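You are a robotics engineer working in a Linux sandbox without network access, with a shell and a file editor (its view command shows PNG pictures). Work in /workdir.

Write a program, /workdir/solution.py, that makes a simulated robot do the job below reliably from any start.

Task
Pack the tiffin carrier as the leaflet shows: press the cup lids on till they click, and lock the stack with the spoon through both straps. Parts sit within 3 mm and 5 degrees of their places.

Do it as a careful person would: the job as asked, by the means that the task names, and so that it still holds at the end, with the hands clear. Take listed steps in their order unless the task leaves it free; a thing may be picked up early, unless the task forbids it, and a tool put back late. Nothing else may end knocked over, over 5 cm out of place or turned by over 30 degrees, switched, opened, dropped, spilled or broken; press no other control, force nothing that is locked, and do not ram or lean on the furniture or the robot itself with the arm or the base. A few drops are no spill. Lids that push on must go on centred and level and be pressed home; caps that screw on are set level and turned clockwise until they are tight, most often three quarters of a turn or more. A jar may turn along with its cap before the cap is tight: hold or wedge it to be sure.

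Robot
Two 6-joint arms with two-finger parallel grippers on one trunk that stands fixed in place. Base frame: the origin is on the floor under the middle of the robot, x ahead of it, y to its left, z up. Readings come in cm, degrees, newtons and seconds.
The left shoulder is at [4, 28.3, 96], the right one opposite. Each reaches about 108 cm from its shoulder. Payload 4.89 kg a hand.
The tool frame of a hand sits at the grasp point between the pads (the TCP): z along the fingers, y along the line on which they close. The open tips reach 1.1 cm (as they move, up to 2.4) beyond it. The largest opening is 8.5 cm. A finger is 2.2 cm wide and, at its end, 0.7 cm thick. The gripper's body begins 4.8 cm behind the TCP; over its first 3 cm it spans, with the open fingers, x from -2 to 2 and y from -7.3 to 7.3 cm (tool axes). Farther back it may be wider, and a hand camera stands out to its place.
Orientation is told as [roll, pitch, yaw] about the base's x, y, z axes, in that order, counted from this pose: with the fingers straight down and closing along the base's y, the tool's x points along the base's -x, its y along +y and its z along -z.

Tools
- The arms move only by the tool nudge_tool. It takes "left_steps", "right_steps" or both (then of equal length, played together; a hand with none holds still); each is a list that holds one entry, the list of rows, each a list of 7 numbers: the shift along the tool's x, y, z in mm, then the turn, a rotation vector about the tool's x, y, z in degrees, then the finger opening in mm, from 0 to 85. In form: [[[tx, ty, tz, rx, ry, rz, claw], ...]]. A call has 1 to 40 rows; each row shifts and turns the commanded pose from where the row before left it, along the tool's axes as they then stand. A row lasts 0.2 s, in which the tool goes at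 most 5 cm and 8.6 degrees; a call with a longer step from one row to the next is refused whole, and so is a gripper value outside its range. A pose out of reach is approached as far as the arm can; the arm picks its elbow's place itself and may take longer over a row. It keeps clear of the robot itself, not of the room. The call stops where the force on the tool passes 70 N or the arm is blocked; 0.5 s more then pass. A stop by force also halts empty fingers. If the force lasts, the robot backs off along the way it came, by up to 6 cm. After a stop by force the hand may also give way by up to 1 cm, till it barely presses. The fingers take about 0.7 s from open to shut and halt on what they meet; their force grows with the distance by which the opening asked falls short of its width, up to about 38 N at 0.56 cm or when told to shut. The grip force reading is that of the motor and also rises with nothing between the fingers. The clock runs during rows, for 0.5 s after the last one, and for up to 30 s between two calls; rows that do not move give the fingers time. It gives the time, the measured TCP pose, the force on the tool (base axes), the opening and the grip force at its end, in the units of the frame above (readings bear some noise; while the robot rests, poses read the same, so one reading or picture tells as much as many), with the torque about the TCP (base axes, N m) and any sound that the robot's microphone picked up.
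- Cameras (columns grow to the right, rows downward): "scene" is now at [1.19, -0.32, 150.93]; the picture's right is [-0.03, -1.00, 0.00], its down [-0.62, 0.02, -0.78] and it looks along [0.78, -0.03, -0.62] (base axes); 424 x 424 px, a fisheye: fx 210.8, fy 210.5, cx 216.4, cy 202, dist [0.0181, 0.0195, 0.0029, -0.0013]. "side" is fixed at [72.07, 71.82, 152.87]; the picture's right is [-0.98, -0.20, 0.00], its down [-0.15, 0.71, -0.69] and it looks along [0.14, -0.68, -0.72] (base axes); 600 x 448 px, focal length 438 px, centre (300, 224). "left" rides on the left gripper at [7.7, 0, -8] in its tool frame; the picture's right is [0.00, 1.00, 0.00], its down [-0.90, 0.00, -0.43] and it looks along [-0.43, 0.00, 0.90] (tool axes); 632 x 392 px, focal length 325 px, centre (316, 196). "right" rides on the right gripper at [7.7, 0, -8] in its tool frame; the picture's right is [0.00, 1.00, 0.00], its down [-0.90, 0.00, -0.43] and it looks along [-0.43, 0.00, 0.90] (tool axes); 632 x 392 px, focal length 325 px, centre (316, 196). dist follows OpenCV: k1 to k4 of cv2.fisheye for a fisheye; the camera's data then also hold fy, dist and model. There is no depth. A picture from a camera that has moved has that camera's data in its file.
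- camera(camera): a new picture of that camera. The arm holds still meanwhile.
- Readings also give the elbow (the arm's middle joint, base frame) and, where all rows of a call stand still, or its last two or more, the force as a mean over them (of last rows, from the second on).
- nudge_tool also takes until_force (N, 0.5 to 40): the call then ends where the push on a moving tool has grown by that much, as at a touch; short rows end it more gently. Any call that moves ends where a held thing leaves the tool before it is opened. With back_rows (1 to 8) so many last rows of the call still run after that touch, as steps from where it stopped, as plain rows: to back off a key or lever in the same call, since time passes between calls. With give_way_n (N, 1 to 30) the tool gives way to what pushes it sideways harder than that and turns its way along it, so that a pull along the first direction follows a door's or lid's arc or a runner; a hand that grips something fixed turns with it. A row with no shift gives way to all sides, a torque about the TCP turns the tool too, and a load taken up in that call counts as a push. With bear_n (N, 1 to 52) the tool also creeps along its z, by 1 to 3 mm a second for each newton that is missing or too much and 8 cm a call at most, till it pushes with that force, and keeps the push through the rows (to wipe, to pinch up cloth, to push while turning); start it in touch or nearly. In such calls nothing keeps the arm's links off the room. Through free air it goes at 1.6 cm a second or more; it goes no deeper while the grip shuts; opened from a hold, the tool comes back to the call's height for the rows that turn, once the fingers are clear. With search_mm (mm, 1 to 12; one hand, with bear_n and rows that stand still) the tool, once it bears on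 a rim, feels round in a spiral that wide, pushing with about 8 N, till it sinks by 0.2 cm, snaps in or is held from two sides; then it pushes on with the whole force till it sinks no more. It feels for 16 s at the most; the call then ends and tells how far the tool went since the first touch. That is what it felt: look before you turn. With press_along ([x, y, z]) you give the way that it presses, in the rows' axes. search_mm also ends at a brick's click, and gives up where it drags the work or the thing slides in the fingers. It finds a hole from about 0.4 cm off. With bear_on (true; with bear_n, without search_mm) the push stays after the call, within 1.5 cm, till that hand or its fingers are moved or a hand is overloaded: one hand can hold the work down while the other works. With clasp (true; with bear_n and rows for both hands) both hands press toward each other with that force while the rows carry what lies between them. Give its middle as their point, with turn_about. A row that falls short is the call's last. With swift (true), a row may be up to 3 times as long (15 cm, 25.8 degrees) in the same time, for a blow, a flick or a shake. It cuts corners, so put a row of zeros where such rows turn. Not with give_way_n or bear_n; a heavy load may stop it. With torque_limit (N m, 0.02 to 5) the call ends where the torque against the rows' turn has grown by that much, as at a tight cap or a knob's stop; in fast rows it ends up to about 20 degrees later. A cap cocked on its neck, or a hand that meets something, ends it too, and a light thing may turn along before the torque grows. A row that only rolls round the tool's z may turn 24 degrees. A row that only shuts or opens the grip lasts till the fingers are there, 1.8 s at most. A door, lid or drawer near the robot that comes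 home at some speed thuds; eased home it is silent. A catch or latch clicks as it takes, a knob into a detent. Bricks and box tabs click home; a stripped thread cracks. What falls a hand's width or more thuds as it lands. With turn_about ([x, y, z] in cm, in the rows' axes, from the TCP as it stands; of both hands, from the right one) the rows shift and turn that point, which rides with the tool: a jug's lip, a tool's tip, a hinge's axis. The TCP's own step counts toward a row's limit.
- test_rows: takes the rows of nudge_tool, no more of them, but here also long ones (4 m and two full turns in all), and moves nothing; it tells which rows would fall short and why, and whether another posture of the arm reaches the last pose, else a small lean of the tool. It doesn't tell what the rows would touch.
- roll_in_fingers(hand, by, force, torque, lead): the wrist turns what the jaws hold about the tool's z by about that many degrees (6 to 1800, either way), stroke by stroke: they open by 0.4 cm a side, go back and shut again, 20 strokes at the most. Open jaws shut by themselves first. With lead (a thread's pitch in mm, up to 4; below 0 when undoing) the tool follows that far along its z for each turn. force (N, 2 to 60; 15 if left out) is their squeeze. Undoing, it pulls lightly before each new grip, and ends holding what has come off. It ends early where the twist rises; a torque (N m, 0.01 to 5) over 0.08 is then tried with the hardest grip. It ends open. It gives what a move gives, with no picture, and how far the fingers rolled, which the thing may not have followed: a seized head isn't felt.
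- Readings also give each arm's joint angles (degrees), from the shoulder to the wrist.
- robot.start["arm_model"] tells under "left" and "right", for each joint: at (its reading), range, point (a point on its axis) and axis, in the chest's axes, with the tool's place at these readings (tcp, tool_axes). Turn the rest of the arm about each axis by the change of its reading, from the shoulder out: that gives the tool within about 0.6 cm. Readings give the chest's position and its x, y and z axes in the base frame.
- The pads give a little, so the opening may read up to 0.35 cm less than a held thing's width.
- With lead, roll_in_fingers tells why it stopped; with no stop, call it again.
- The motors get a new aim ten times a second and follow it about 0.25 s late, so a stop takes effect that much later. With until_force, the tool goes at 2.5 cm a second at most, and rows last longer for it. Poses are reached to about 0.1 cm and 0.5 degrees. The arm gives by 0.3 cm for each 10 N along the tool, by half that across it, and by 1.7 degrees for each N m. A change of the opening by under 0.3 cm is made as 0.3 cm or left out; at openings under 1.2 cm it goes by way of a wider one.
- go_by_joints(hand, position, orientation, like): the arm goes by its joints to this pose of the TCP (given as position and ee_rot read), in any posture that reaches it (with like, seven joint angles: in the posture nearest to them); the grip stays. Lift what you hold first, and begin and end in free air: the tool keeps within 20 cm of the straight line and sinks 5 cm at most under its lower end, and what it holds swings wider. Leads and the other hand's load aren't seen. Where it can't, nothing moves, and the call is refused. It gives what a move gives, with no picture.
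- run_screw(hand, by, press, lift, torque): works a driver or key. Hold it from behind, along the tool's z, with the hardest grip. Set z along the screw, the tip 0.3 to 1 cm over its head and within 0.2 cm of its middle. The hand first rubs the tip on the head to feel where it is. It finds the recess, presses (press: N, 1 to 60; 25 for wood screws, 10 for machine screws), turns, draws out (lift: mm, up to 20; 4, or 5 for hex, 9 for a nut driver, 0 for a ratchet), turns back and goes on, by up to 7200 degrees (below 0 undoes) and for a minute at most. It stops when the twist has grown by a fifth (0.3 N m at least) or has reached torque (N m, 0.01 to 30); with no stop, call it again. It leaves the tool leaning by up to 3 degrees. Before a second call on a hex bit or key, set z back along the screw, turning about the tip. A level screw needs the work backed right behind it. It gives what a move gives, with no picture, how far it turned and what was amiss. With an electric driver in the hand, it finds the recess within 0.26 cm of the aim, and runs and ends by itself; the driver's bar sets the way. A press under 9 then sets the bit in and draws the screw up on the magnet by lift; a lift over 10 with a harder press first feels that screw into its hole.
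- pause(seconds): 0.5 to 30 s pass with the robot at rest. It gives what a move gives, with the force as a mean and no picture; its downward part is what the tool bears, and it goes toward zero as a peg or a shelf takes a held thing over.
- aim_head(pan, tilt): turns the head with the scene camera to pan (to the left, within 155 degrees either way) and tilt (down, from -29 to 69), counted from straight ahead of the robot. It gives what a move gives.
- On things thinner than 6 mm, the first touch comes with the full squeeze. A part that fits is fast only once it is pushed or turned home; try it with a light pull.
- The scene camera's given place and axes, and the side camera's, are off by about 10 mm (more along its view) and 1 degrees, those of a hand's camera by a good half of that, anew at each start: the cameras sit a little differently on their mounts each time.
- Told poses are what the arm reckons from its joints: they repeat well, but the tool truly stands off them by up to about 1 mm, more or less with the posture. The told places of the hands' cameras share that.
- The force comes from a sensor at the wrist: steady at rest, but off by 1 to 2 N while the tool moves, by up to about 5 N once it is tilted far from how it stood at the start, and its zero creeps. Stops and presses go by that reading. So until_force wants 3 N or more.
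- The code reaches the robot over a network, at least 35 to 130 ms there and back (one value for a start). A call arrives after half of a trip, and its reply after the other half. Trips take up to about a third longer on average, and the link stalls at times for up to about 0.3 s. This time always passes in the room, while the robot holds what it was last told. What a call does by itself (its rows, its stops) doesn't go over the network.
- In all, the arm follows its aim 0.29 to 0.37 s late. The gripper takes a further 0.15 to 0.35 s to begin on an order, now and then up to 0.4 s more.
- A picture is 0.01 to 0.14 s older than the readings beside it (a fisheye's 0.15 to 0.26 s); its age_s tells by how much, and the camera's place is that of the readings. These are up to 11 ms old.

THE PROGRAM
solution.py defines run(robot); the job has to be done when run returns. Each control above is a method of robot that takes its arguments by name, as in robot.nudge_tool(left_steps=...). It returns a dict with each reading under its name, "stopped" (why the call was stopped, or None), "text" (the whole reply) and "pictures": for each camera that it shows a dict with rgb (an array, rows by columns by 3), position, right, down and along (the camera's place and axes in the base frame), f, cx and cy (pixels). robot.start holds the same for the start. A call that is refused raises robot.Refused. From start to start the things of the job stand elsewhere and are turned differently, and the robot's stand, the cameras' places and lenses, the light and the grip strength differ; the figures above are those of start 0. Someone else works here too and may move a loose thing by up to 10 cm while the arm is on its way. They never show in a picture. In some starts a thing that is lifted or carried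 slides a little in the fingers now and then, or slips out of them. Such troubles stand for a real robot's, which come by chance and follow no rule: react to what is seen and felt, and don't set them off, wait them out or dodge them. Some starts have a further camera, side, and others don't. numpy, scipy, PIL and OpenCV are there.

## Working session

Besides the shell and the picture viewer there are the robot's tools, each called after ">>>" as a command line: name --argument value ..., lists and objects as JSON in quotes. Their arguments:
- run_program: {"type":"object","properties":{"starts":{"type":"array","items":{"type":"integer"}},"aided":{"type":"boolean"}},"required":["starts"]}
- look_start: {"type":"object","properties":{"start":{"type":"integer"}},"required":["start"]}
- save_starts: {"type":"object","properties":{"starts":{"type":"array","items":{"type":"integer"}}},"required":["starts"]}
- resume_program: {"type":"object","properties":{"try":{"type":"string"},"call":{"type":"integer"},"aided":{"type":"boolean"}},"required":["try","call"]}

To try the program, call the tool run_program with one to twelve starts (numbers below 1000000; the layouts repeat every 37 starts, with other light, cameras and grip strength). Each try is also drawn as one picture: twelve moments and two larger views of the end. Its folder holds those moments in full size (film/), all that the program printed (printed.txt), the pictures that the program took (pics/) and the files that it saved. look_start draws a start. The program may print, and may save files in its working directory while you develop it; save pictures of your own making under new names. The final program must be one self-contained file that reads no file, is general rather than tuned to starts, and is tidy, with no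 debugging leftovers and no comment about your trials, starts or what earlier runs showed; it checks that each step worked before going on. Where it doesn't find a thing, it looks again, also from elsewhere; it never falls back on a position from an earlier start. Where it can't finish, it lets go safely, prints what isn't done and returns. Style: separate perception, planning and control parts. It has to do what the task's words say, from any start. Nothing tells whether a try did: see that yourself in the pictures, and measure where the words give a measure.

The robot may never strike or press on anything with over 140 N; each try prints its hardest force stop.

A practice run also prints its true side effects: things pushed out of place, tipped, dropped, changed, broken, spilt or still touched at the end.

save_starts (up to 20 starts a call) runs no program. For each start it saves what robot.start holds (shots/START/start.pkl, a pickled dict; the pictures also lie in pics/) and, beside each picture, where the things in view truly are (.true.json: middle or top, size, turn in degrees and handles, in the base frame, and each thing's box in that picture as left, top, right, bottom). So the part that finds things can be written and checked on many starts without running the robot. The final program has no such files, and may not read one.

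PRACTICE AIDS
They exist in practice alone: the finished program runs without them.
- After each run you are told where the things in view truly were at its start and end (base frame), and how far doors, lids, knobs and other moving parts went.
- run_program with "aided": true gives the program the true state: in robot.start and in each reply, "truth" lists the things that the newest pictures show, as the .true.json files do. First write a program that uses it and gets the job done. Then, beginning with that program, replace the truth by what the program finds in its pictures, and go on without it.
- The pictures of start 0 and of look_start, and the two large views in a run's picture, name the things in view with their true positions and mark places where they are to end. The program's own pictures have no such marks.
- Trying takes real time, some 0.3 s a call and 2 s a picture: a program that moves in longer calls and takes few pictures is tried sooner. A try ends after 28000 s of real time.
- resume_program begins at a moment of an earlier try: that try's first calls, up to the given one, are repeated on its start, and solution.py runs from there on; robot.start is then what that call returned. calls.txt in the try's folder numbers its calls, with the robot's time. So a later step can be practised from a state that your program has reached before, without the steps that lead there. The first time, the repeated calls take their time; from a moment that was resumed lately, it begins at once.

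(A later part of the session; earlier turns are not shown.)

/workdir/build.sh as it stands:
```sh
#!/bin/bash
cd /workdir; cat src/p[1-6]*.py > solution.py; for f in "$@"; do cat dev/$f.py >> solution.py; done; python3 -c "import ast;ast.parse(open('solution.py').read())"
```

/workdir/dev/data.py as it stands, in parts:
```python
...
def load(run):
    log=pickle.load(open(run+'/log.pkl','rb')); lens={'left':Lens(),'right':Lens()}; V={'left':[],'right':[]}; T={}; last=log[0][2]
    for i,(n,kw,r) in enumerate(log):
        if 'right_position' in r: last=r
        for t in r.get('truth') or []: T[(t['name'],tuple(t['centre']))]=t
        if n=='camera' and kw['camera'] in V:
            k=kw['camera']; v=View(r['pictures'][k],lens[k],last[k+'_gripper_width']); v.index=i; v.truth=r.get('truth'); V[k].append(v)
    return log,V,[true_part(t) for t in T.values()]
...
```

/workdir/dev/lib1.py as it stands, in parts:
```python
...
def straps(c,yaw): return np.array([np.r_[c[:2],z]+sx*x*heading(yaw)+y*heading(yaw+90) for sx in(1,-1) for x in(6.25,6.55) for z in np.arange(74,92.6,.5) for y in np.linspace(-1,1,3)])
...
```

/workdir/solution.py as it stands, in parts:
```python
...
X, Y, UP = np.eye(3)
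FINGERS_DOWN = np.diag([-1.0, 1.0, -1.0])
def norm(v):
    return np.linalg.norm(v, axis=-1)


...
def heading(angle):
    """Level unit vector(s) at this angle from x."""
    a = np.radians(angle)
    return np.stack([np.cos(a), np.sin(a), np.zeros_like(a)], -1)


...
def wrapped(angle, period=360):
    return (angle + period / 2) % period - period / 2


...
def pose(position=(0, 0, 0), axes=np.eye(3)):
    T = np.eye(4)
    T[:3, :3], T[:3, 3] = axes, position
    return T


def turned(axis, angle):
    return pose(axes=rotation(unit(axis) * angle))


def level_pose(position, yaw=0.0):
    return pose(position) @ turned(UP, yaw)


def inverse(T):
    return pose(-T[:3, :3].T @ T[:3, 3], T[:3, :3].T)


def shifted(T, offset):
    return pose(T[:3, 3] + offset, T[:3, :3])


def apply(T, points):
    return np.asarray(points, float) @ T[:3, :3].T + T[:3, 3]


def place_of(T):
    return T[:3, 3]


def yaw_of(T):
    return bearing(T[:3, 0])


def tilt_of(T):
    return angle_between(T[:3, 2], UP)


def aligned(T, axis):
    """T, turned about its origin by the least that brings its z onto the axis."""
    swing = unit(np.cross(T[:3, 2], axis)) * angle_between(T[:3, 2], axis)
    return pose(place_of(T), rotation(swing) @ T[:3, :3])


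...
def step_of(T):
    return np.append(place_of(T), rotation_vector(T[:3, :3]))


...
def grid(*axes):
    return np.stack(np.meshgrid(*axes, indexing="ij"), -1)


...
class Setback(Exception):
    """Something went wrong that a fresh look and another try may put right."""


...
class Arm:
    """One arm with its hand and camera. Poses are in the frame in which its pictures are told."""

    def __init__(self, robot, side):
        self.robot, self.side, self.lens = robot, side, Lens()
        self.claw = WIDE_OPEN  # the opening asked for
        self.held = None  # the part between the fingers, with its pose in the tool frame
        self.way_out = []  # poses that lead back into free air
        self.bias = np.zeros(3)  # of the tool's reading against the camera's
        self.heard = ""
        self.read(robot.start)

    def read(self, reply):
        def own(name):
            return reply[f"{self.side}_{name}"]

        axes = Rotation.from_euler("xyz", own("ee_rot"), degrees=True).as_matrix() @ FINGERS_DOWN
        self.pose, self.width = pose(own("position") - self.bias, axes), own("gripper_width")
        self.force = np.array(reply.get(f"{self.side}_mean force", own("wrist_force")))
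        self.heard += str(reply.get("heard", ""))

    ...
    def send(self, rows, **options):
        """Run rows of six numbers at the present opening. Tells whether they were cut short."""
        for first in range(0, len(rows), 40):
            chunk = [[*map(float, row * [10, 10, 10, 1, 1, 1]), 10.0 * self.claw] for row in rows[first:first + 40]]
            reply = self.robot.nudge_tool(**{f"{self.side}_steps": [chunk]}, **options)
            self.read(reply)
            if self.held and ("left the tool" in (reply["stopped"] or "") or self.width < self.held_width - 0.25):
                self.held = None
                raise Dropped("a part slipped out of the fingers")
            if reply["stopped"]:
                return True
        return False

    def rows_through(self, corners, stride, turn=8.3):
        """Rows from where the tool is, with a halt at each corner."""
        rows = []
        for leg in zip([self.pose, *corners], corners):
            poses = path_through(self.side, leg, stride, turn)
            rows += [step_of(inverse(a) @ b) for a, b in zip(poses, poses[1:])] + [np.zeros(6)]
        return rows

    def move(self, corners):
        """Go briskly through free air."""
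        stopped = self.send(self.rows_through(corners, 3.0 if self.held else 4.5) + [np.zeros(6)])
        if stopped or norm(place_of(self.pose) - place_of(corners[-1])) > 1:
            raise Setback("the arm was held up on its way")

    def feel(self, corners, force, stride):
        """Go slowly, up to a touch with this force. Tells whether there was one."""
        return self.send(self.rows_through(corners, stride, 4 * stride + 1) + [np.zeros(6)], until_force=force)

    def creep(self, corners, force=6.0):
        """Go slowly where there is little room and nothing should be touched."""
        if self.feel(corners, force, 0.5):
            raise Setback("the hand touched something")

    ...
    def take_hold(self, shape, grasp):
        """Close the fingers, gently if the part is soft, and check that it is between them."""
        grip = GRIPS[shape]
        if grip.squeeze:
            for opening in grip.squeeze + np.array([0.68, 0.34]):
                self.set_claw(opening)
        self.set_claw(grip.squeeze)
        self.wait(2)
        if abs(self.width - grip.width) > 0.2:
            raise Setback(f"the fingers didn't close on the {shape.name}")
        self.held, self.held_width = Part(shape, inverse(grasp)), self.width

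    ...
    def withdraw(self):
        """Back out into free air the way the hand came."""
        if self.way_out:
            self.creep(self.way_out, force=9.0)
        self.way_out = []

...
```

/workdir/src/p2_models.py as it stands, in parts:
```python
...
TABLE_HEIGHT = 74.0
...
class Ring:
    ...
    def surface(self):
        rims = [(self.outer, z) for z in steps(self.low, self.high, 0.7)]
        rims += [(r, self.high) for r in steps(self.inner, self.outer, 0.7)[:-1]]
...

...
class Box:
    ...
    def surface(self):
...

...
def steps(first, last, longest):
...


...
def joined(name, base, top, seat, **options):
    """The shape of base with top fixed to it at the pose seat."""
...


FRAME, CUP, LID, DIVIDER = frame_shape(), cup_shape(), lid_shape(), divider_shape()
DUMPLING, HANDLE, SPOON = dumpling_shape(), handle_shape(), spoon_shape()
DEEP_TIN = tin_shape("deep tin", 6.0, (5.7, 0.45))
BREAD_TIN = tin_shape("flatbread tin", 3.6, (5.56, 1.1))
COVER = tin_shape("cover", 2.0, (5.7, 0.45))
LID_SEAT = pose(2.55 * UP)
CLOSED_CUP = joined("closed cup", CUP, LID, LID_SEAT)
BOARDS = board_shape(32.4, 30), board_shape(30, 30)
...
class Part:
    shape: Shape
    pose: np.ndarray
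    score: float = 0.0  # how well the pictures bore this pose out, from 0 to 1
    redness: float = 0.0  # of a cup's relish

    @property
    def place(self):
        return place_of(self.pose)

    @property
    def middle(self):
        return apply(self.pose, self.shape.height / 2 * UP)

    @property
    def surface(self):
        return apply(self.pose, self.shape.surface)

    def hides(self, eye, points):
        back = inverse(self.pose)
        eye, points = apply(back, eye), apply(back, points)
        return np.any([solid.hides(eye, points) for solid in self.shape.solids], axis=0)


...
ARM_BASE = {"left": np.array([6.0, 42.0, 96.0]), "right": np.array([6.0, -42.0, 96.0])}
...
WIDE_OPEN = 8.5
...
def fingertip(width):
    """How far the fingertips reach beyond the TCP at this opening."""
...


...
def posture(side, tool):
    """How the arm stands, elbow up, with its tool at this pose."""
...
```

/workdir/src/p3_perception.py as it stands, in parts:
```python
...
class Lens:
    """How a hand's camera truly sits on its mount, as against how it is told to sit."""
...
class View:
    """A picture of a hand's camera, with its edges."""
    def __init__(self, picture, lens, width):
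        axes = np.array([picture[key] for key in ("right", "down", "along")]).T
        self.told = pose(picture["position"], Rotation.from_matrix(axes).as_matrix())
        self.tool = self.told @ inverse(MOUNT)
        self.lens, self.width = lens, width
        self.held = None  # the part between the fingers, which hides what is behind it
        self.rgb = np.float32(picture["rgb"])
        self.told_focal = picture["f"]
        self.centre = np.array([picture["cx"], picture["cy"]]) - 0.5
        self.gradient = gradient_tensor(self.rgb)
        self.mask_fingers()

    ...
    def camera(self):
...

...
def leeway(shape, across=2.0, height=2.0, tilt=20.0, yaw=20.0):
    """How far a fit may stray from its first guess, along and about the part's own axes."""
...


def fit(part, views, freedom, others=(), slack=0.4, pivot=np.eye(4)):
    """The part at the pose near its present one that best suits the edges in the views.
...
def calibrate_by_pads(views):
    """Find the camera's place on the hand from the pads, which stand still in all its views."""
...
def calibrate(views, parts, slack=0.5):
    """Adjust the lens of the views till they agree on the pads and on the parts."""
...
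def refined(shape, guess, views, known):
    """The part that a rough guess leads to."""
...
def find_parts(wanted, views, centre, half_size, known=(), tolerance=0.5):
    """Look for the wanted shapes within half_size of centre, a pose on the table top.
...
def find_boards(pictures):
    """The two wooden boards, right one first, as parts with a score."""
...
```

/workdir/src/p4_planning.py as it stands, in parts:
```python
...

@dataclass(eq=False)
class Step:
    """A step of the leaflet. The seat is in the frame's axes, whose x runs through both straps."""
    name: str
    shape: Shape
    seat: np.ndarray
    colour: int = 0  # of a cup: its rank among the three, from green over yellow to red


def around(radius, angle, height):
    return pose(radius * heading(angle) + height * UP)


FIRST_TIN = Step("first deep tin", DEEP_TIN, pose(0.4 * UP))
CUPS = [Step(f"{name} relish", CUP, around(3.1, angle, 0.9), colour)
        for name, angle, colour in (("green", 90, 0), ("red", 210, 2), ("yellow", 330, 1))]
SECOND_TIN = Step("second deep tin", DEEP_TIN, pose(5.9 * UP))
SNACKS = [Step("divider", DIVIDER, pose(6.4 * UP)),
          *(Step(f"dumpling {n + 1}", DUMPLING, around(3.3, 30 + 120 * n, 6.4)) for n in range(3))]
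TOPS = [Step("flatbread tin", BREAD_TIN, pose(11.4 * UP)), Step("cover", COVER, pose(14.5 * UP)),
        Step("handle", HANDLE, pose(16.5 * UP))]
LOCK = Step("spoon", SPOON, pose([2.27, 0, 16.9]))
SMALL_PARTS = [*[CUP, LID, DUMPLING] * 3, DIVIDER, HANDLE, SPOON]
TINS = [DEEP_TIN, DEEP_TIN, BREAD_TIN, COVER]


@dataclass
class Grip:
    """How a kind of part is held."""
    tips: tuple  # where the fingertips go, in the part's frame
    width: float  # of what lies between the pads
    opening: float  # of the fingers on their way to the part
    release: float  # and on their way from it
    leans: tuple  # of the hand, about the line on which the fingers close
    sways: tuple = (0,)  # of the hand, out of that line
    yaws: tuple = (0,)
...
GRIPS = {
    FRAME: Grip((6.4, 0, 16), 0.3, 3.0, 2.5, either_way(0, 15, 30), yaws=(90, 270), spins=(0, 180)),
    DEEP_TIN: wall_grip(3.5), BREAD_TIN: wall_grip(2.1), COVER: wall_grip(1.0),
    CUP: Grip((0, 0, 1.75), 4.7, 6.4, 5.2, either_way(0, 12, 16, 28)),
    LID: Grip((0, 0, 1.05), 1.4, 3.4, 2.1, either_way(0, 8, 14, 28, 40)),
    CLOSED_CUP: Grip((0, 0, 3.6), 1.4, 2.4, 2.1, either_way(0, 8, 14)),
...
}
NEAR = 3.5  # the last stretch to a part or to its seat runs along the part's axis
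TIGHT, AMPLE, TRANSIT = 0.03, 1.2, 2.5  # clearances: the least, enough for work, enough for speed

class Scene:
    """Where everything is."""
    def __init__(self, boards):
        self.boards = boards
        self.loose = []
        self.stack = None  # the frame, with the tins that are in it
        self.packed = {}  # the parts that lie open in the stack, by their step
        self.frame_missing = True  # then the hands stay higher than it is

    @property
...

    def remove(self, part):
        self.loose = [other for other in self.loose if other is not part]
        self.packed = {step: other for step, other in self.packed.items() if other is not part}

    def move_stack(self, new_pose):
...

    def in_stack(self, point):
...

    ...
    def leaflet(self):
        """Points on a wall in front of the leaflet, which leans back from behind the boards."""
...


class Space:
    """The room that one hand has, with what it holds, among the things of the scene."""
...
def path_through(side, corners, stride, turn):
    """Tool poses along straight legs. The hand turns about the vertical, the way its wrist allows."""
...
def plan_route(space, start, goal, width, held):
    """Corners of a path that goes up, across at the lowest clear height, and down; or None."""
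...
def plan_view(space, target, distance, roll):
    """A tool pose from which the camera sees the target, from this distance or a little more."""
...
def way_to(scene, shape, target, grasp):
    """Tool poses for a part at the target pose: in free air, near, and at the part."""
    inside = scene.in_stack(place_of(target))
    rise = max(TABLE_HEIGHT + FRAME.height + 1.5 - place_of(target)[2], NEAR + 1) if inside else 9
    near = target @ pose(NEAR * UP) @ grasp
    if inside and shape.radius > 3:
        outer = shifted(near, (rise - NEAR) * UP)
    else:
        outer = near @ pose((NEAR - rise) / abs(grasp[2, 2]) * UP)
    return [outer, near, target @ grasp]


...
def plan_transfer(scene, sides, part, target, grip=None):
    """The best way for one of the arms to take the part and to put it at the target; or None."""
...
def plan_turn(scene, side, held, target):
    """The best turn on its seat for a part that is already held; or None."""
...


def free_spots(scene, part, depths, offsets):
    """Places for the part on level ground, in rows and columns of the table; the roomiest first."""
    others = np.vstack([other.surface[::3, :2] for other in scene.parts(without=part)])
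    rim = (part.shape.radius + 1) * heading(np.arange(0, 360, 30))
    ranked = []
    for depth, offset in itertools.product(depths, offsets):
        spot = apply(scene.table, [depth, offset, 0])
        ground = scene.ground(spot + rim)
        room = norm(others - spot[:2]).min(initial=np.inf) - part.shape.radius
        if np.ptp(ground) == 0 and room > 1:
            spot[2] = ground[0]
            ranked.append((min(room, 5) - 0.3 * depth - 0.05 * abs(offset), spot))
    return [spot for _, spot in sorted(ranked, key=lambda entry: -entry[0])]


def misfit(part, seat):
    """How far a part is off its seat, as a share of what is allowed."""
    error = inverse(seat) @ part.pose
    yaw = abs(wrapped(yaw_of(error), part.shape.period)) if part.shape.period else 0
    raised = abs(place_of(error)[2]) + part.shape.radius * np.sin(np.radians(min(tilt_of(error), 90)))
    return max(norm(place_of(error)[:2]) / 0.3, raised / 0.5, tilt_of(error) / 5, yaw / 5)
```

>>> resume_program --try "019_start6" --call 178 --aided true

```text
start 6: the program ran to its end; ended at 516 s after 13 calls; force stops 0; side effects: tiffin lid is still touched; picture: runs/020_start6/film.png
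truly, at the start (base frame, cm): tiffin frame middle [75.9, -6.5, 83.2], turned -54.0 degrees; deep tiffin tin middle [69.5, 13.8, 78.6], turned 151.0 degrees; tiffin cover middle [65.5, 41.8, 76.6], turned -159.0 degrees; flatbread tin middle [83.3, 42.0, 77.4], turned -164.0 degrees; relish cup middle [64.9, -21.5, 77.1], turned 91.0 degrees; tiffin divider middle [83.9, -41.1, 77.4], turned 1.0 degrees; fried dumpling middle [79.8, -20.8, 77.4], turned 91.0 degrees; relish cup middle [65.0, -29.3, 77.1], turned 91.0 degrees; deep tiffin tin middle [85.6, 11.8, 78.3], turned -179.0 degrees; fried dumpling middle [79.9, -27.6, 77.4], turned 131.0 degrees; tiffin handle middle [86.5, -26.2, 79.1], turned -89.0 degrees; relish cup middle [70.7, -38.1, 77.1], turned 33.0 degrees; fried dumpling middle [80.0, -34.4, 77.4], turned 171.0 degrees; locking spoon middle [92.3, -29.6, 76.7], turned -89.0 degrees; relish cup lid middle [72.6, -21.4, 76.7], turned 91.0 degrees; relish cup lid middle [72.7, -29.2, 76.7], turned 91.0 degrees
truly, at the end (base frame, cm): tiffin frame middle [69.1, -4.6, 83.2], turned -88.0 degrees; deep tiffin tin middle [69.0, -4.6, 77.4], turned 99.0 degrees; tiffin cover middle [65.5, 41.8, 76.6], turned -159.0 degrees; flatbread tin middle [83.3, 42.0, 77.4], turned -164.0 degrees; relish cup middle [72.1, -4.4, 77.8], turned 62.0 degrees; tiffin divider middle [83.9, -41.1, 77.4], turned 1.0 degrees; fried dumpling middle [79.8, -20.8, 77.4], turned 91.0 degrees; relish cup middle [67.4, -2.0, 76.4], turned 32.0 degrees; deep tiffin tin middle [85.6, 11.8, 78.3], turned -179.0 degrees; fried dumpling middle [79.9, -27.6, 77.4], turned 131.0 degrees; tiffin handle middle [86.5, -26.2, 79.1], turned -89.0 degrees; relish cup middle [67.5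, -7.4, 76.4], turned 104.0 degrees; fried dumpling middle [80.0, -34.4, 77.4], turned 171.0 degrees; locking spoon middle [92.3, -29.6, 76.7], turned -89.0 degrees; relish cup lid middle [72.6, -21.4, 76.7], turned 91.0 degrees; relish cup lid middle [72.7, -29.2, 76.7], turned 91.0 degrees
start [72.2  -4.46 81.13] [-0.1 -0.4  1.2] 1.41 ''
    [(' cup', [72.1, -4.5, 76.4], 0)] None
True
17 [72.26 -4.4  80.85] [-0.5 -0.3  1.6] 1.41 ''
wait [72.19 -4.42 80.89] [ 0.28 -0.26  0.83] 1.41 ''
wait [72.19 -4.42 80.89] [ 0.21 -0.33  0.58] 1.41 ''
    [(' cup', [72.1, -4.4, 76.4], 0)] None
lift [72.17 -4.45 81.99] [-0.04 -0.06 -0.45] 1.41 ''
    [(' cup', [72.1, -4.4, 76.4], 0)] None
down [72.18 -4.42 80.9 ] [ 0.1 -0.1  0.7] 1.41 ''
True
24 [72.28 -4.37 80.73] [0.4 0.2 1. ] 1.41 'snap'
wait [72.22 -4.4  80.72] [ 0.87 -0.26  2.18] 1.41 ''
    [(' cup', [72.1, -4.4, 76.5], 0)] None
lift [72.17 -4.41 82.04] [ 0.13  0.   -1.14] 1.41 ''
    [(' cup', [72.1, -4.4, 77.8], 0)] None
```

```bash
cd /workdir; python3 - <<'E'
import re
def sub(f,a,b,n=1):
    s=open(f).read(); assert a in s,(f,a); open(f,'w').write(s.replace(a,b) if n==0 else s.replace(a,b,n))
p2,p3,p4='src/p2_models.py','src/p3_perception.py','src/p4_planning.py'
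s=open(p4).read()
a=s.index('@dataclass(eq=False)\nclass Step'); b=s.index('@dataclass\nclass Grip')
s=s[:a]+'''@dataclass(eq=False)
class Step:
    """A step of the leaflet. The seat is in the frame's axes, whose x runs through both straps."""
    name: str
    shape: Shape
    seat: np.ndarray
    colour: int = 0  # of a cup: its rank among the three, from green over yellow to red
    cup: "Step" = None  # of a lid: the cup that it closes


def around(radius, angle, height):
    return pose(radius * heading(angle) + height * UP)


FOOTING = Step("frame", FRAME, pose())
CUPS = [Step(f"{name} relish", CUP, around(3.1, angle, 0.95), colour)
        for name, angle, colour in (("green", 90, 0), ("red", 210, 2), ("yellow", 330, 1))]
LIDS = [Step(f"lid of the {cup.name}", LID, cup.seat @ LID_SEAT, cup=cup) for cup in CUPS]
DUMPLINGS = [Step(f"dumpling {n + 1}", DUMPLING, around(3.3, 30 + 120 * n, 6.45)) for n in range(3)]
LOCK = Step("spoon", SPOON, pose([2.27, 0, 16.85]))
TIERS = [[FOOTING],
         [Step("first deep tin", DEEP_TIN, pose(0.45 * UP))],
         [*CUPS, *LIDS],
         [Step("second deep tin", DEEP_TIN, pose(5.95 * UP))],
         [Step("divider", DIVIDER, pose(6.45 * UP)), *DUMPLINGS],
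         [Step("flatbread tin", BREAD_TIN, pose(11.45 * UP))],
         [Step("cover", COVER, pose(14.55 * UP))],
         [Step("handle", HANDLE, pose(16.55 * UP))],
         [LOCK]]
STEPS = [step for tier in TIERS for step in tier]
SMALL_PARTS = [*[CUP, LID, DUMPLING] * 3, DIVIDER, HANDLE, SPOON]
TINS = [DEEP_TIN, DEEP_TIN, BREAD_TIN, COVER]


'''+s[b:]
open(p4,'w').write(s)
sub(p4,'''        self.packed = {}  # the parts that lie open in the stack, by their step
''','''        self.packed = {}  # the parts that lie open in the stack, by their step
        self.done = []  # the steps whose parts are covered or fixed for good
''')
sub(p4,'''    def remove(self, part):''','''    def shape_for(self, step):
        return CLOSED_CUP if any(other.cup is step for other in self.done) else step.shape

    def waiting(self):
        """The steps whose parts aren't in the stack."""
        return [step for step in STEPS if step not in self.done and step not in self.packed]

    def missing(self):
        """The shapes of the parts that should be lying about but haven't been found."""
        shapes = [self.shape_for(step) for step in self.waiting()]
        for part in self.loose:
            shapes.remove(part.shape)
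        return shapes

    def candidates(self, step):
        """The parts that will do for a step, the most convenient first."""
        if step in self.packed:
            return [self.packed[step]]
        parts = [part for part in self.loose if part.shape is self.shape_for(step)]
        if self.shape_for(step) is CUP:
            rank = sum(other.shape is CUP and other.colour < step.colour for other in self.waiting())
            return [sorted(parts, key=lambda cup: cup.redness)[min(rank, len(parts) - 1)]]
        return sorted(parts, key=lambda part: (not self.in_stack(part.place), tilt_of(part.pose) > 8,
                                               apply(inverse(self.table), part.place)[0]))

    def seat_of(self, step):
        if step.cup:
            return aligned(self.packed[step.cup].pose, UP) @ LID_SEAT
        return self.stack.pose @ step.seat

    def finish(self, tier):
        """From now on the tier's tin or handle counts as a part of the stack; the rest gets covered."""
        for step in self.packed:
            if step.shape.radius > 6:
                self.stack.shape = joined("stack", self.stack.shape, step.shape, step.seat)
        self.done += [step for step in tier if step not in self.done]
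        self.packed = {}

    def remove(self, part):''')
sub(p4,'''    inside = scene.in_stack(place_of(target))
    rise =''','''    inside = scene.in_stack(place_of(target))
    if inside and shape is SPOON:
        return [target @ pose(short * X) @ grasp for short in (BEFORE_PLATE + 2.5, BEFORE_PLATE, THREADED)]
    rise =''')
sub(p4,'''TIGHT, AMPLE''','''BEFORE_PLATE, THREADED = 16.4, 2.6  # how far short of its seat the spoon is before and after threading
TIGHT, AMPLE''')
a=open(p4).read(); i=a.index('def free_spots'); j=a.index('def misfit')
open(p4,'w').write(a[:i]+'''def free_spots(scene, part, wished):
    """Level poses for the part on even ground, with room round them and near the wished pose."""
    others = np.vstack([other.surface[::3, :2] for other in scene.parts(without=part)])
    rim = (part.shape.radius + 1) * heading(np.arange(0, 360, 30))
    ranked = []
    for spot in apply(scene.table, grid(steps(-9, 9, 1), steps(-44, 44, 1), [0]).reshape(-1, 3)):
        ground = scene.ground(spot + rim)
        room = norm(others - spot[:2]).min(initial=np.inf) - part.shape.radius
        if np.ptp(ground) == 0 and room > 1:
            spot[2] = ground[0]
            ranked.append((min(room, 5) - 0.3 * norm((spot - place_of(wished))[:2]), spot))
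    ranked.sort(key=lambda entry: -entry[0])
    return [level_pose(spot, yaw_of(wished)) for _, spot in ranked[:60:5]]


'''+a[j:])
E
cat > src/p5_control.py <<'E'


# ======================================================================================
# Control
# ======================================================================================

class Setback(Exception):
    """Something went wrong that a fresh look and another try may put right."""


class Arm:
    """One arm with its hand and camera. Poses are in the frame in which its pictures are told."""

    def __init__(self, robot, side):
        self.robot, self.side, self.lens = robot, side, Lens()
        self.claw = WIDE_OPEN  # the opening asked for
        self.held = None  # the part between the fingers, with its pose in the tool frame
        self.least_width = 0.0  # below which the fingers have lost it
        self.way_out = []  # poses that lead back into free air
        self.bias = np.zeros(3)  # of the tool's reading against the camera's
        self.heard = ""
        self.read(robot.start)

    def read(self, reply):
        def own(name):
            return reply[f"{self.side}_{name}"]

        axes = Rotation.from_euler("xyz", own("ee_rot"), degrees=True).as_matrix() @ FINGERS_DOWN
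        self.pose, self.width = pose(own("position") - self.bias, axes), own("gripper_width")
        self.force = np.array(reply.get(f"{self.side}_mean force", own("wrist_force")))
        self.heard += str(reply.get("heard", ""))

    @property
    def place(self):
        return place_of(self.pose)

    def look(self):
        view = View(self.robot.camera(camera=self.side)["pictures"][self.side], self.lens, self.width)
        self.bias += self.place - place_of(view.tool)
        self.pose = view.tool
        return view

    def send(self, rows, **options):
        """Run rows of six numbers at the present opening. Tells whether they were cut short."""
        rows = [[*map(float, row * [10, 10, 10, 1, 1, 1]), 10.0 * self.claw] for row in rows]
        for first in range(0, len(rows), 40):
            reply = self.robot.nudge_tool(**{f"{self.side}_steps": [rows[first:first + 40]]}, **options)
            self.read(reply)
            if self.held and ("left the tool" in (reply["stopped"] or "") or self.width < self.least_width):
                name, self.held = self.held.shape.name, None
                raise Setback(f"the {name} slipped out of the fingers")
            if reply["stopped"]:
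                return True
        return False

    def rows_through(self, corners, stride, turn=8.3):
        """Rows from where the tool is, with a halt at each corner."""
        rows = []
        for leg in zip([self.pose, *corners], corners):
            poses = path_through(self.side, leg, stride, turn)
            rows += [step_of(inverse(a) @ b) for a, b in zip(poses, poses[1:])] + [np.zeros(6)]
        return rows + [np.zeros(6)]

    def move(self, corners):
        """Go briskly through free air."""
        stopped = self.send(self.rows_through(corners, 3.0 if self.held else 4.5))
        if stopped or norm(self.place - place_of(corners[-1])) > 1:
            raise Setback("the arm was held up on its way")

    def feel(self, corners, force, stride):
        """Go slowly, up to a touch with this force. Tells whether there was one."""
        return self.send(self.rows_through(corners, stride, 4 * stride + 1), until_force=force)

    def creep(self, corners, force=6.0):
        """Go slowly where there is little room and nothing should be touched."""
        if self.feel(corners, force, 0.5):
            raise Setback("the hand touched something")

    def wait(self, rows=3):
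        self.send([np.zeros(6)] * rows)

    def set_claw(self, opening):
        if opening != self.claw:
            self.claw = opening
            self.wait(1)

    def take_hold(self, part, grip, grasp):
        """Close the fingers, gently if the part is soft, and check that it is between them."""
        opening = self.claw
        if grip.squeeze:
            for margin in (0.68, 0.34):
                self.set_claw(grip.squeeze + margin)
        self.set_claw(grip.squeeze)
        self.wait(2)
        if abs(self.width - grip.width) > 0.2:
            self.set_claw(opening)
            raise Setback(f"the fingers didn't close on the {part.shape.name}")
        self.held, self.least_width = replace(part, pose=inverse(grasp)), self.width - 0.2

    def let_go(self):
        """Gives the part that was held, at the pose where it was let go."""
        part, self.held = replace(self.held, pose=self.pose @ self.held.pose), None
        self.set_claw(GRIPS[part.shape].release)
        self.wait(2)
        return part

    def lower(self, goal, careful=0.9):
        """Feel the held part down from this height on; tells how far above the goal it came to rest."""
        soft = self.held.shape is DUMPLING
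        height = self.place[2] - place_of(goal)[2]
        above = [shifted(goal, z * UP) for z in (height, min(height, careful))]
        if not self.feel(above, 5.0, 0.4):
            self.feel([shifted(goal, (-0.1 if soft else -0.5) * UP)], 3.0 if soft else 4.0, 0.08)
        return self.place[2] - place_of(goal)[2]

    def press_till_snap(self):
        """Push straight down, harder each time. Tells whether a snap was heard."""
        for force in (22.0, 28.0, 34.0):
            self.feel([shifted(self.pose, -1.9 * UP)], force, 0.05)
            if "snap" in self.heard:
                return True
        return False

    def withdraw(self):
        """Back out into free air the way the hand came."""
        while self.way_out:
            self.creep(self.way_out[:1], force=9.0)
            self.way_out.pop(0)
E
cat > src/p6_job.py <<'E'


# ======================================================================================
# The job
# ======================================================================================

class Unfinished(Exception):
    """The job can't go on."""


PARKED = {"left": pose([42, 40, 108], FINGERS_DOWN), "right": pose([42, -40, 108], FINGERS_DOWN)}
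ATTEMPTS = 6
CLOSE_ENOUGH = 0.65  # share of the allowed error above which a part is put right
IN_HAND = np.array([0.4, 0.1, 0.4, 2.0, 5.0, 3.0])  # leeway of a held part, in the tool's axes


class Job:
    def __init__(self, robot):
        self.robot = robot
        self.arms = {side: Arm(robot, side) for side in ARM_BASE}
        self.ready = []  # the sides whose cameras are calibrated
        self.busy = None  # the arm that moved last
        self.scene = None
        self.doubtful = []  # spots that need another look
        self.stack_touched = False  # since it was last measured

    # ---- moving about

    def travel(self, arm, goal, opening=None):
        """Take the hand through free air, with the other one out of its way."""
        for other in self.arms.values():
            if other is not arm and norm(other.place - place_of(PARKED[other.side])) > 2:
                self.route(other, PARKED[other.side], WIDE_OPEN)
        self.route(arm, goal, opening)

    def route(self, arm, goal, opening):
        self.busy = arm
        arm.withdraw()
        corners = plan_route(Space(self.scene, arm.side), arm.pose, goal, max(arm.width, opening or 0), arm.held)
        if corners is None:
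            raise Setback("there is no clear way")
        if opening is not None:
            arm.claw = opening
        arm.move(corners)

    def nearest_arm(self, point):
        return self.arms[min(self.ready, key=lambda side: norm(point - ARM_BASE[side]))]

    def look_round(self, arm, target, distance, rolls):
        """Views of the target from several sides."""
        if posture(arm.side, arm.pose).roll * (rolls[-1] - rolls[0]) > 0:
            rolls = rolls[::-1]
        views = []
        for roll in rolls:
            tool = plan_view(Space(self.scene, arm.side), target, distance, roll)
            if tool is not None:
                self.travel(arm, tool, WIDE_OPEN)
                views.append(arm.look())
        if len(views) < 2:
            raise Setback("the camera can't get there")
        return views

    # ---- finding the parts

    def locate_boards(self):
        pictures = [picture for name, picture in self.robot.start["pictures"].items() if name != "side"]
        for pan in (0, 40, -40, None):
            boards = find_boards(pictures)
            if min(board.score for board in boards) > 0.1:
                return boards
            if pan is not None:
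                self.robot.aim_head(pan=pan, tilt=42)
                pictures.append(self.robot.camera(camera="scene")["pictures"]["scene"])
        raise Unfinished("the boards with the parts can't be seen")

    def survey(self):
        """Look over both boards and the gap between them, and calibrate the cameras on the way."""
        self.scene = scene = Scene(self.locate_boards())
        gap_views = []
        for board, shapes, half_size in zip(scene.boards, (SMALL_PARTS, TINS), (32, 36)):
            arm = self.arms[min(ARM_BASE, key=lambda side: norm(board.place - ARM_BASE[side]))]
            views = self.look_round(arm, board.middle, half_size + 6, range(-150, 151, 60))
            way = np.sign(posture(arm.side, arm.pose).roll)
            views += self.look_round(arm, place_of(scene.table), half_size + 6, (80 * way, -20 * way))
            gap_views += views[-2:]
            if arm.side not in self.ready:
                calibrate_by_pads(views)
                plain = [shape for shape in shapes if shape in (CUP, HANDLE, *TINS)]
                calibrate(views, find_parts(plain, views, board.pose, half_size, tolerance=1.5))
            found = find_parts(shapes, views, board.pose, half_size, scene.loose)
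            if arm.side not in self.ready:
                calibrate(views, [part for part in found if part.shape is not DUMPLING], 0.2)
                self.ready.append(arm.side)
            scene.loose += found
            for part in found:
                self.follow(part, views, leeway(part.shape), 0.2)
            seen = refined(board.shape, board.pose, views, found)
            board.pose = level_pose([*seen.place[:2], TABLE_HEIGHT], yaw_of(seen.pose))
        scene.loose += find_parts([FRAME], gap_views, scene.table, 26, scene.loose)

    def look_over(self, spot, turn):
        """Check the parts round a spot on the table, and look there for those that are missing."""
        scene = self.scene
        centre = level_pose([*spot[:2], TABLE_HEIGHT], yaw_of(scene.table))
        views = self.look_round(self.nearest_arm(spot), place_of(centre), 34, np.arange(-140, 141, 70) + turn)
        for part in [part for part in scene.loose if norm((part.place - spot)[:2]) < 14]:
            if not self.follow(part, views, leeway(part.shape)):
                scene.remove(part)
        if scene.missing():
            scene.loose += find_parts(scene.missing(), views, centre, 22, scene.parts())

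    def search(self):
        """Look at the doubtful spots, and then all over the table while a part is missing."""
        scene = self.scene
        while self.doubtful:
            self.look_over(self.doubtful.pop(), 0)
        everywhere = [apply(scene.table, [x, y, 0]) for y in (-22, 0, 22, -42, 42) for x in (-7, 7)]
        for number, spot in enumerate(everywhere):
            if scene.missing():
                self.look_over(spot, number)
        if scene.missing():
            raise Unfinished(f"the {scene.missing()[0].name} can't be found")
        scene.frame_missing = False

    def follow(self, part, views, freedom, slack=0.5):
        """Refine a part's pose from the views; tells whether they bear it out."""
        seen = fit(part, views, freedom, self.scene.parts(without=part), slack)
        believed = seen.score > 0.7 * part.shape.least_score
        if believed:
            part.pose, part.score = seen.pose, seen.score
        return believed

    def follow_stack(self, views, yaw):
        stack = self.scene.stack
        seen = fit(stack, views, [1.0, 1.0, 0.3, 0.01, 0.01, yaw], self.scene.parts(without=stack))
        if seen.score < 0.25:
            raise Setback("the carrier isn't where it was")
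        stack.score = seen.score
        self.scene.move_stack(level_pose([*seen.place[:2], TABLE_HEIGHT], yaw_of(seen.pose)))

    def follow_held(self, arm, view):
        """Measure how the part lies in the fingers."""
        held = arm.held
        pivot = inverse(held.pose) @ pose((fingertip(arm.width) - 0.5) * UP)
        view.held = fit(replace(held, pose=view.tool @ held.pose), [view], IN_HAND, slack=0.3, pivot=pivot)
        held.pose = inverse(view.tool) @ view.held.pose

    def inspect(self):
        """Measure the stack and what lies open in it."""
        scene = self.scene
        top = max((part.middle[2] for part in scene.packed.values()), default=scene.stack.middle[2])
        views = self.look_round(self.busy, np.append(scene.stack.place[:2], top), 26, (-115, 0, 115))
        self.follow_stack(views, yaw=10.0)
        for part in list(scene.packed.values()):
            if not self.follow(part, views, leeway(part.shape)):
                scene.remove(part)
        self.stack_touched = False

    def take_stock(self):
        """Free the hands and make sure where everything is."""
        self.free_hands()
        if self.stack_touched:
            self.inspect()
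        self.search()

    # ---- handling

    def pick(self, part, plan):
        """Take the part, with two looks at it on the way."""
        arm, grip, scene = self.arms[plan.side], GRIPS[part.shape], self.scene
        inside, views = scene.in_stack(part.place), []
        freedom = leeway(part.shape, height=0.1, tilt=0.7)
        self.stack_touched |= inside
        for stop in (0, 1, 2):
            way = way_to(scene, part.shape, part.pose, plan.grasp)
            if stop == 0:
                self.travel(arm, way[0], grip.release + 0.3 if inside else grip.opening)
            else:
                arm.way_out = way[stop - 1::-1]
                arm.creep([way[stop]])
            if stop < 2:
                views.append(arm.look())
                if not self.follow(part, views, freedom):
                    scene.remove(part)
                    raise Setback(f"the {part.shape.name} isn't where it was")
        arm.take_hold(part, grip, plan.grasp)
        scene.remove(part)
        if not inside:
            arm.way_out = arm.way_out[:1]
        arm.withdraw()
        return arm

    def bring(self, arm, target):
        """Carry the held part to just before target(), a pose that is measured anew on the way."""
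        def way():
            return way_to(self.scene, arm.held.shape, target(), inverse(arm.held.pose))

        inside, views = self.scene.in_stack(place_of(target())), []
        self.stack_touched |= inside
        self.travel(arm, way()[0 if inside else 1])
        for _ in range(2 if inside else 1):
            if views:
                arm.way_out = way()[:1]
                arm.creep(way()[:2])
            views.append(arm.look())
            self.follow_held(arm, views[-1])
            if inside:
                self.follow_stack(views, yaw=0.1)
        arm.way_out = way()[1::-1]
        return way()[2]

    def seat(self, arm, goal):
        """Set the held part on its seat; where it comes to rest too high, try a little to the side."""
        careful, too_high, tries = FITS.get(arm.held.shape, (0.9, 0.45, [(0, 0)]))
        for x, y in tries:
            if arm.lower(shifted(goal, self.scene.stack.pose[:3, :2] @ [x, y]), careful) < too_high:
                return
            arm.creep([shifted(arm.pose, 0.35 * UP)])
        raise Setback(f"the {arm.held.shape.name} won't go down")

    def set_down(self, arm, spots):
        """Put the held part at the first of these poses that the hand can get to."""
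        for spot in spots:
            turn = plan_turn(self.scene, arm.side, arm.held, spot)
            if turn is not None:
                arm.lower(self.bring(arm, lambda: spot @ turned(UP, turn)))
                self.scene.loose.append(arm.let_go())
                arm.withdraw()
                return
        raise Unfinished(f"there is no free place for the {arm.held.shape.name}")

    def free_hands(self):
        for arm in self.arms.values():
            arm.withdraw()
            if arm.held:
                self.set_down(arm, free_spots(self.scene, arm.held, arm.pose @ arm.held.pose))

    def shift(self, part, wished):
        """Stand a part level on a free spot near the wished pose."""
        spots = free_spots(self.scene, part, wished)
        for number, spot in enumerate(spots):
            plan = plan_transfer(self.scene, self.ready, part, spot)
            if plan:
                return self.set_down(self.pick(part, plan), spots[number:])
        raise Unfinished(f"the hands can't get at the {part.shape.name}")

    def fetch(self, step):
        """Bring a part for the step to just before its seat. Gives the arm and the tool's goal."""
        scene = self.scene
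        for part in scene.candidates(step):
            plan = plan_transfer(scene, self.ready, part, scene.seat_of(step))
            if plan:
                arm = self.pick(part, plan)
                return arm, self.bring(arm, lambda: scene.seat_of(step) @ turned(UP, plan.turn))
        part = scene.candidates(step)[0]
        self.shift(part, part.pose)
        raise Setback(f"the {part.shape.name} had to be put where it can be gripped")

    # ---- the steps

    def set_up_frame(self, step):
        """Stand the frame at the front of the gap, with its straps to the left and to the right."""
        scene = self.scene
        wished = scene.table @ level_pose(-9 * X, -90)
        self.shift(scene.candidates(step)[0], wished)
        scene.stack = Part(FRAME, level_pose([*scene.loose.pop().place[:2], TABLE_HEIGHT], yaw_of(wished)))
        scene.done.append(step)
        self.stack_touched = True

    def install(self, step):
        arm, goal = self.fetch(step)
        self.seat(arm, goal)
        self.scene.packed[step] = arm.let_go()

    def close_cup(self, step):
        arm, goal = self.fetch(step)
        arm.heard = ""
        self.seat(arm, goal)
        if not arm.press_till_snap():
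            raise Setback("the lid didn't click")
        self.scene.done.append(step)
        self.scene.packed[step.cup].shape = CLOSED_CUP
        arm.let_go()

    def lock(self, step):
        raise Unfinished("no spoon yet")

    def is_done(self, step, tries):
        """A part that has been put right several times may use up its whole tolerance."""
        if step not in self.scene.packed:
            return step in self.scene.done
        return misfit(self.scene.packed[step], self.scene.seat_of(step)) < CLOSE_ENOUGH + 0.15 * max(tries - 1, 0)

    def complete(self, tier):
        """Work at a group of steps till the pictures show that all of them are done."""
        methods = {FRAME: self.set_up_frame, LID: self.close_cup, SPOON: self.lock}
        tries = dict.fromkeys(tier, 0)
        for _ in range(ATTEMPTS + 2 * len(tier)):
            try:
                self.take_stock()
                step = next((step for step in tier if not self.is_done(step, tries[step])), None)
                if step is None:
                    return self.scene.finish(tier)
                tries[step] += 1
                methods.get(step.shape, self.install)(step)
            except Setback as setback:
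                print(f"Setback: {setback}.")
                self.doubtful.append(self.busy.place)
        raise Unfinished("too many tries have failed")

    def do(self):
        if self.scene is None:
            self.survey()
        for tier in TIERS:
            if tier[-1] not in self.scene.done:
                self.complete(tier)

    def leave(self):
        """Put down what is held and take both hands clear."""
        for _ in range(ATTEMPTS):
            try:
                self.free_hands()
                for arm in self.arms.values():
                    self.route(arm, PARKED[arm.side], WIDE_OPEN)
                return
            except (Setback, Unfinished) as setback:
                print(f"Setback: {setback}.")


def run(robot):
    job = Job(robot)
    try:
        job.do()
        print("The carrier is packed and locked.")
    except (Setback, Unfinished, robot.Refused) as trouble:
        done = job.scene.done if job.scene else []
        print(f"Stopped: {trouble}. Not done:", ", ".join(step.name for step in STEPS if step not in done))
    if job.scene:
        job.leave()
E
python3 - <<'E'
f='/workdir/src/p4_planning.py'; s=open(f).read()
s=s.replace('''NEAR = 3.5  #''','''
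# For close fits: the height from which the part is felt down, the height above which it has
# come to rest on a rim, and the offsets in the frame's axes that are then tried.
CROSS = [(0, 0), (0, 0.15), (0, -0.15), (0.15, 0), (-0.15, 0)]
FITS = {**dict.fromkeys(TINS, (0.9, 0.3, CROSS)), LID: (0.9, 0.45, CROSS),
        HANDLE: (2.5, 0.5, [(x, y) for y in (0, 0.25, -0.25) for x in (0, 0.1, -0.1, 0.2, -0.2)])}

NEAR = 3.5  #''')
open(f,'w').write(s)
E
cat > dev/trace.py <<'E'


# ---- dev only
import time as _t, traceback as _tb, contextlib as _cl, pickle as _pk
np.set_printoptions(precision=2,suppress=True,linewidth=220)
_NAMES={'frame':'tiffin frame','stack':'tiffin frame','spoon':'locking spoon','lid':'relish cup lid','cover':'tiffin cover','divider':'tiffin divider','dumpling':'fried dumpling','deep tin':'deep tiffin tin','flatbread tin':'flatbread tin','cup':'relish cup','closed cup':'relish cup','handle':'tiffin handle'}
_SHAPES={v.name:v for v in list(globals().values()) if isinstance(v,Shape)}
_RESUME=None
class _Rec:
    def __init__(s,robot):
        s._r=robot; s.start=robot.start; s.Refused=robot.Refused; s.log=[('start',{},robot.start)]; s.truth=robot.start.get('truth') or []; s.t0=_t.time(); s.time=0
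    def __getattr__(s,n):
        f=getattr(s._r,n)
        def g(**kw):
            r=f(**kw); s.time=r.get('time_s',s.time)
            if r.get('truth') and n=='camera': s.truth=r['truth']
            q=dict(r); q['pictures']={k:{**p,'rgb':None} for k,p in r.get('pictures',{}).items()}
            s.log.append((n,kw,q))
            if r.get('stopped') and 'by as much as was asked' not in r['stopped'] or r.get('heard'): _say('   REPLY',(r.get('stopped') or '')[:130],r.get('heard',''))
            return r
        return g
def _say(*a): print(f'[{len(_R.log)-1}]',*a,flush=True)
def _true(part,truth=None):
    c=[t for t in (truth or _R.truth) if t['name']==_NAMES.get(part.shape.name)]
    if not c: return None
    t=min(c,key=lambda t:norm(np.array(t['centre'])-part.middle)); c=np.array(t['centre'],float); c[2]-=t['size'][2]/2
    if part.shape is SPOON: c[2]+=.5
    if part.shape is DIVIDER: c=c-1.35*heading(t['yaw']+90)
    return c,t['yaw'],t['tilt']
def _err(part):
    t=_true(part); s=f'{part.shape.name} s{part.score:.2f} tilt {tilt_of(part.pose):.1f}'
    if t is None or norm(part.place-t[0])>4: return s+f' at {part.place}'
    per=part.shape.period or (180 if part.shape.name=='stack' else 0)
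    return s+f'/{t[2]} err {part.place-t[0]}'+(f' yaw {wrapped(yaw_of(part.pose)-t[1],per):.1f}' if per else '')
def _wrap(cls,name,before=None,after=None):
    f=getattr(cls,name,None)
    if f is None: return
    def g(s,*a,**k):
        m=before(s,*a,**k) if before else None
        r=f(s,*a,**k)
        if after: after(s,r,m,*a,**k)
        return r
    setattr(cls,name,g)
def _state(j):
    sc=j.scene; P=lambda p:(p.shape.name,p.pose.tolist(),float(p.score),float(p.redness))
    _S.append((len(_R.log)-1,dict(boards=[b.pose.tolist() for b in sc.boards],loose=[P(p) for p in sc.loose],stack=sc.stack and sc.stack.pose.tolist(),packed={s.name:P(p) for s,p in sc.packed.items()},done=[s.name for s in sc.done],
        arms={k:(a.lens.correction.tolist(),float(a.lens.zoom),a.bias.tolist(),float(a.claw)) for k,a in j.arms.items()},ready=j.ready,busy=j.busy.side),{k:(a.lens.correction,a.lens.zoom) for k,a in j.arms.items()}))
    _pk.dump((_R.log,_S),open('log2.pkl','wb'))
def _restore(j,r,m,robot):
    d=_RESUME
    if not d: return
    ST={s.name:s for s in STEPS}; P=lambda t:Part(_SHAPES[t[0]],np.array(t[1]),t[2],t[3])
    j.scene=sc=Scene([Part(b,np.array(T)) for b,T in zip(BOARDS,d['boards'])]); sc.loose=[P(t) for t in d['loose']]; sc.frame_missing=False
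    sc.done=[ST[n] for n in d['done']]; sc.packed={ST[n]:P(t) for n,t in d['packed'].items()}
    if d['stack']:
        sc.stack=Part(FRAME,np.array(d['stack']))
        for s in sc.done[1:]:
            if s.shape.radius>6: sc.stack.shape=joined('stack',sc.stack.shape,s.shape,s.seat)
    for k,(c,z,b,claw) in d['arms'].items():
        a=j.arms[k]; a.lens.correction,a.lens.zoom,a.bias,a.claw=np.array(c),z,np.array(b),claw; a.read(robot.start)
    j.ready,j.busy=d['ready'],j.arms[d['busy']]
_S=[]
def _insp(j,r,m,*a):
    sc=j.scene; t0=_true(sc.stack)
    for st,p in sc.packed.items():
        e=inverse(sc.stack.pose@st.seat)@p.pose; t=_true(p); tr=''
        if t and t0:
            F=level_pose(t0[0],yaw_of(sc.stack.pose)+wrapped(t0[1]-yaw_of(sc.stack.pose),180)); tr=f'true {apply(inverse(F@st.seat),t[0])} {t[2]}'
        _say(f'  SEAT {st.name} s{p.score:.2f} off {place_of(e)} tilt {tilt_of(e):.1f} yaw {wrapped(yaw_of(e),p.shape.period or .001):.1f} misfit {misfit(p,sc.seat_of(st)):.2f}',tr)
_wrap(Job,'__init__',after=_restore)
_wrap(Job,'survey',after=lambda j,r,m:_say('survey missing',[s.name for s in j.scene.missing()],[round(float(b.score),2) for b in j.scene.boards],'\n   ',{k:(step_of(a.lens.correction),round(float(a.lens.zoom),2)) for k,a in j.arms.items()},'\n   ',' '.join(f'{p.shape.name}:{p.score:.2f}/{tilt_of(p.pose):.0f}' for p in j.scene.loose)))
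_wrap(Job,'pick',before=lambda j,p,plan:_say(f'PICK {p.shape.name} {p.place} {plan.side} slant {180-tilt_of(plan.grasp):.0f} merit {plan.merit:.2f} t={_t.time()-_R.t0:.0f} sim={_R.time:.0f}'))
_wrap(Job,'follow',after=lambda j,r,m,p,v,*a:_say('   follow',len(v),r,_err(p)) if len(v)<3 or not r else None)
_wrap(Job,'follow_stack',after=lambda j,r,m,v,*a,**k:_say('   stack',len(v),_err(j.scene.stack)))
_wrap(Job,'follow_held',before=lambda j,arm,v:arm.held.pose.copy(),after=lambda j,r,m,arm,v:_say('   held',_err(v.held),'moved',step_of(arm.held.pose@inverse(m))))
_wrap(Arm,'lower',after=lambda a,r,m,goal,*k:_say(f'   lowered {r:.2f} miss {a.place-place_of(goal)} F {a.force} w {a.width}'))
_wrap(Job,'inspect',after=_insp)
_wrap(Job,'take_stock',after=lambda j,r,m:(_state(j),_say('  stock')))
_wrap(Job,'look_over',before=lambda j,spot,t:_say('look over',spot,[s.name for s in j.scene.missing()]),after=lambda j,r,m,*a:_say('   now missing',[s.name for s in j.scene.missing()],_err(j.scene.loose[-1]) if j.scene.loose else ''))
_run=run
def run(robot):
    global _R
    _R=_Rec(robot)
    with open('out.txt','w') as f, _cl.redirect_stdout(f):
        try: _run(_R)
        except Exception: print(_tb.format_exc())
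        _say(f'END t={_t.time()-_R.t0:.0f} cpu={_t.process_time():.0f} sim={_R.time:.0f}')
    _pk.dump((_R.log,_S),open('log2.pkl','wb'))
    print(''.join(l for l in open('out.txt') if l.startswith(('Setback','Stopped','The carrier','Traceback')))[-600:])
E
cat > dev/resume.sh <<'E'
#!/bin/bash
# resume.sh RUN CALL [extra dev files]: build with the state that RUN had at CALL
cd /workdir; r=$1; c=$2; shift 2; ./build.sh trace "$@"
python3 - $r $c >> solution.py <<'P'
import sys,pickle
log,S=pickle.load(open(f'/workdir/runs/{sys.argv[1]}/log2.pkl','rb'))
print('_RESUME='+repr([s[1] for s in S if s[0]==int(sys.argv[2])][-1]))
P
E
chmod +x dev/resume.sh; ./build.sh trace; python3 -m pyflakes solution.py 2>/dev/null | head
```

```text
(no output)
```

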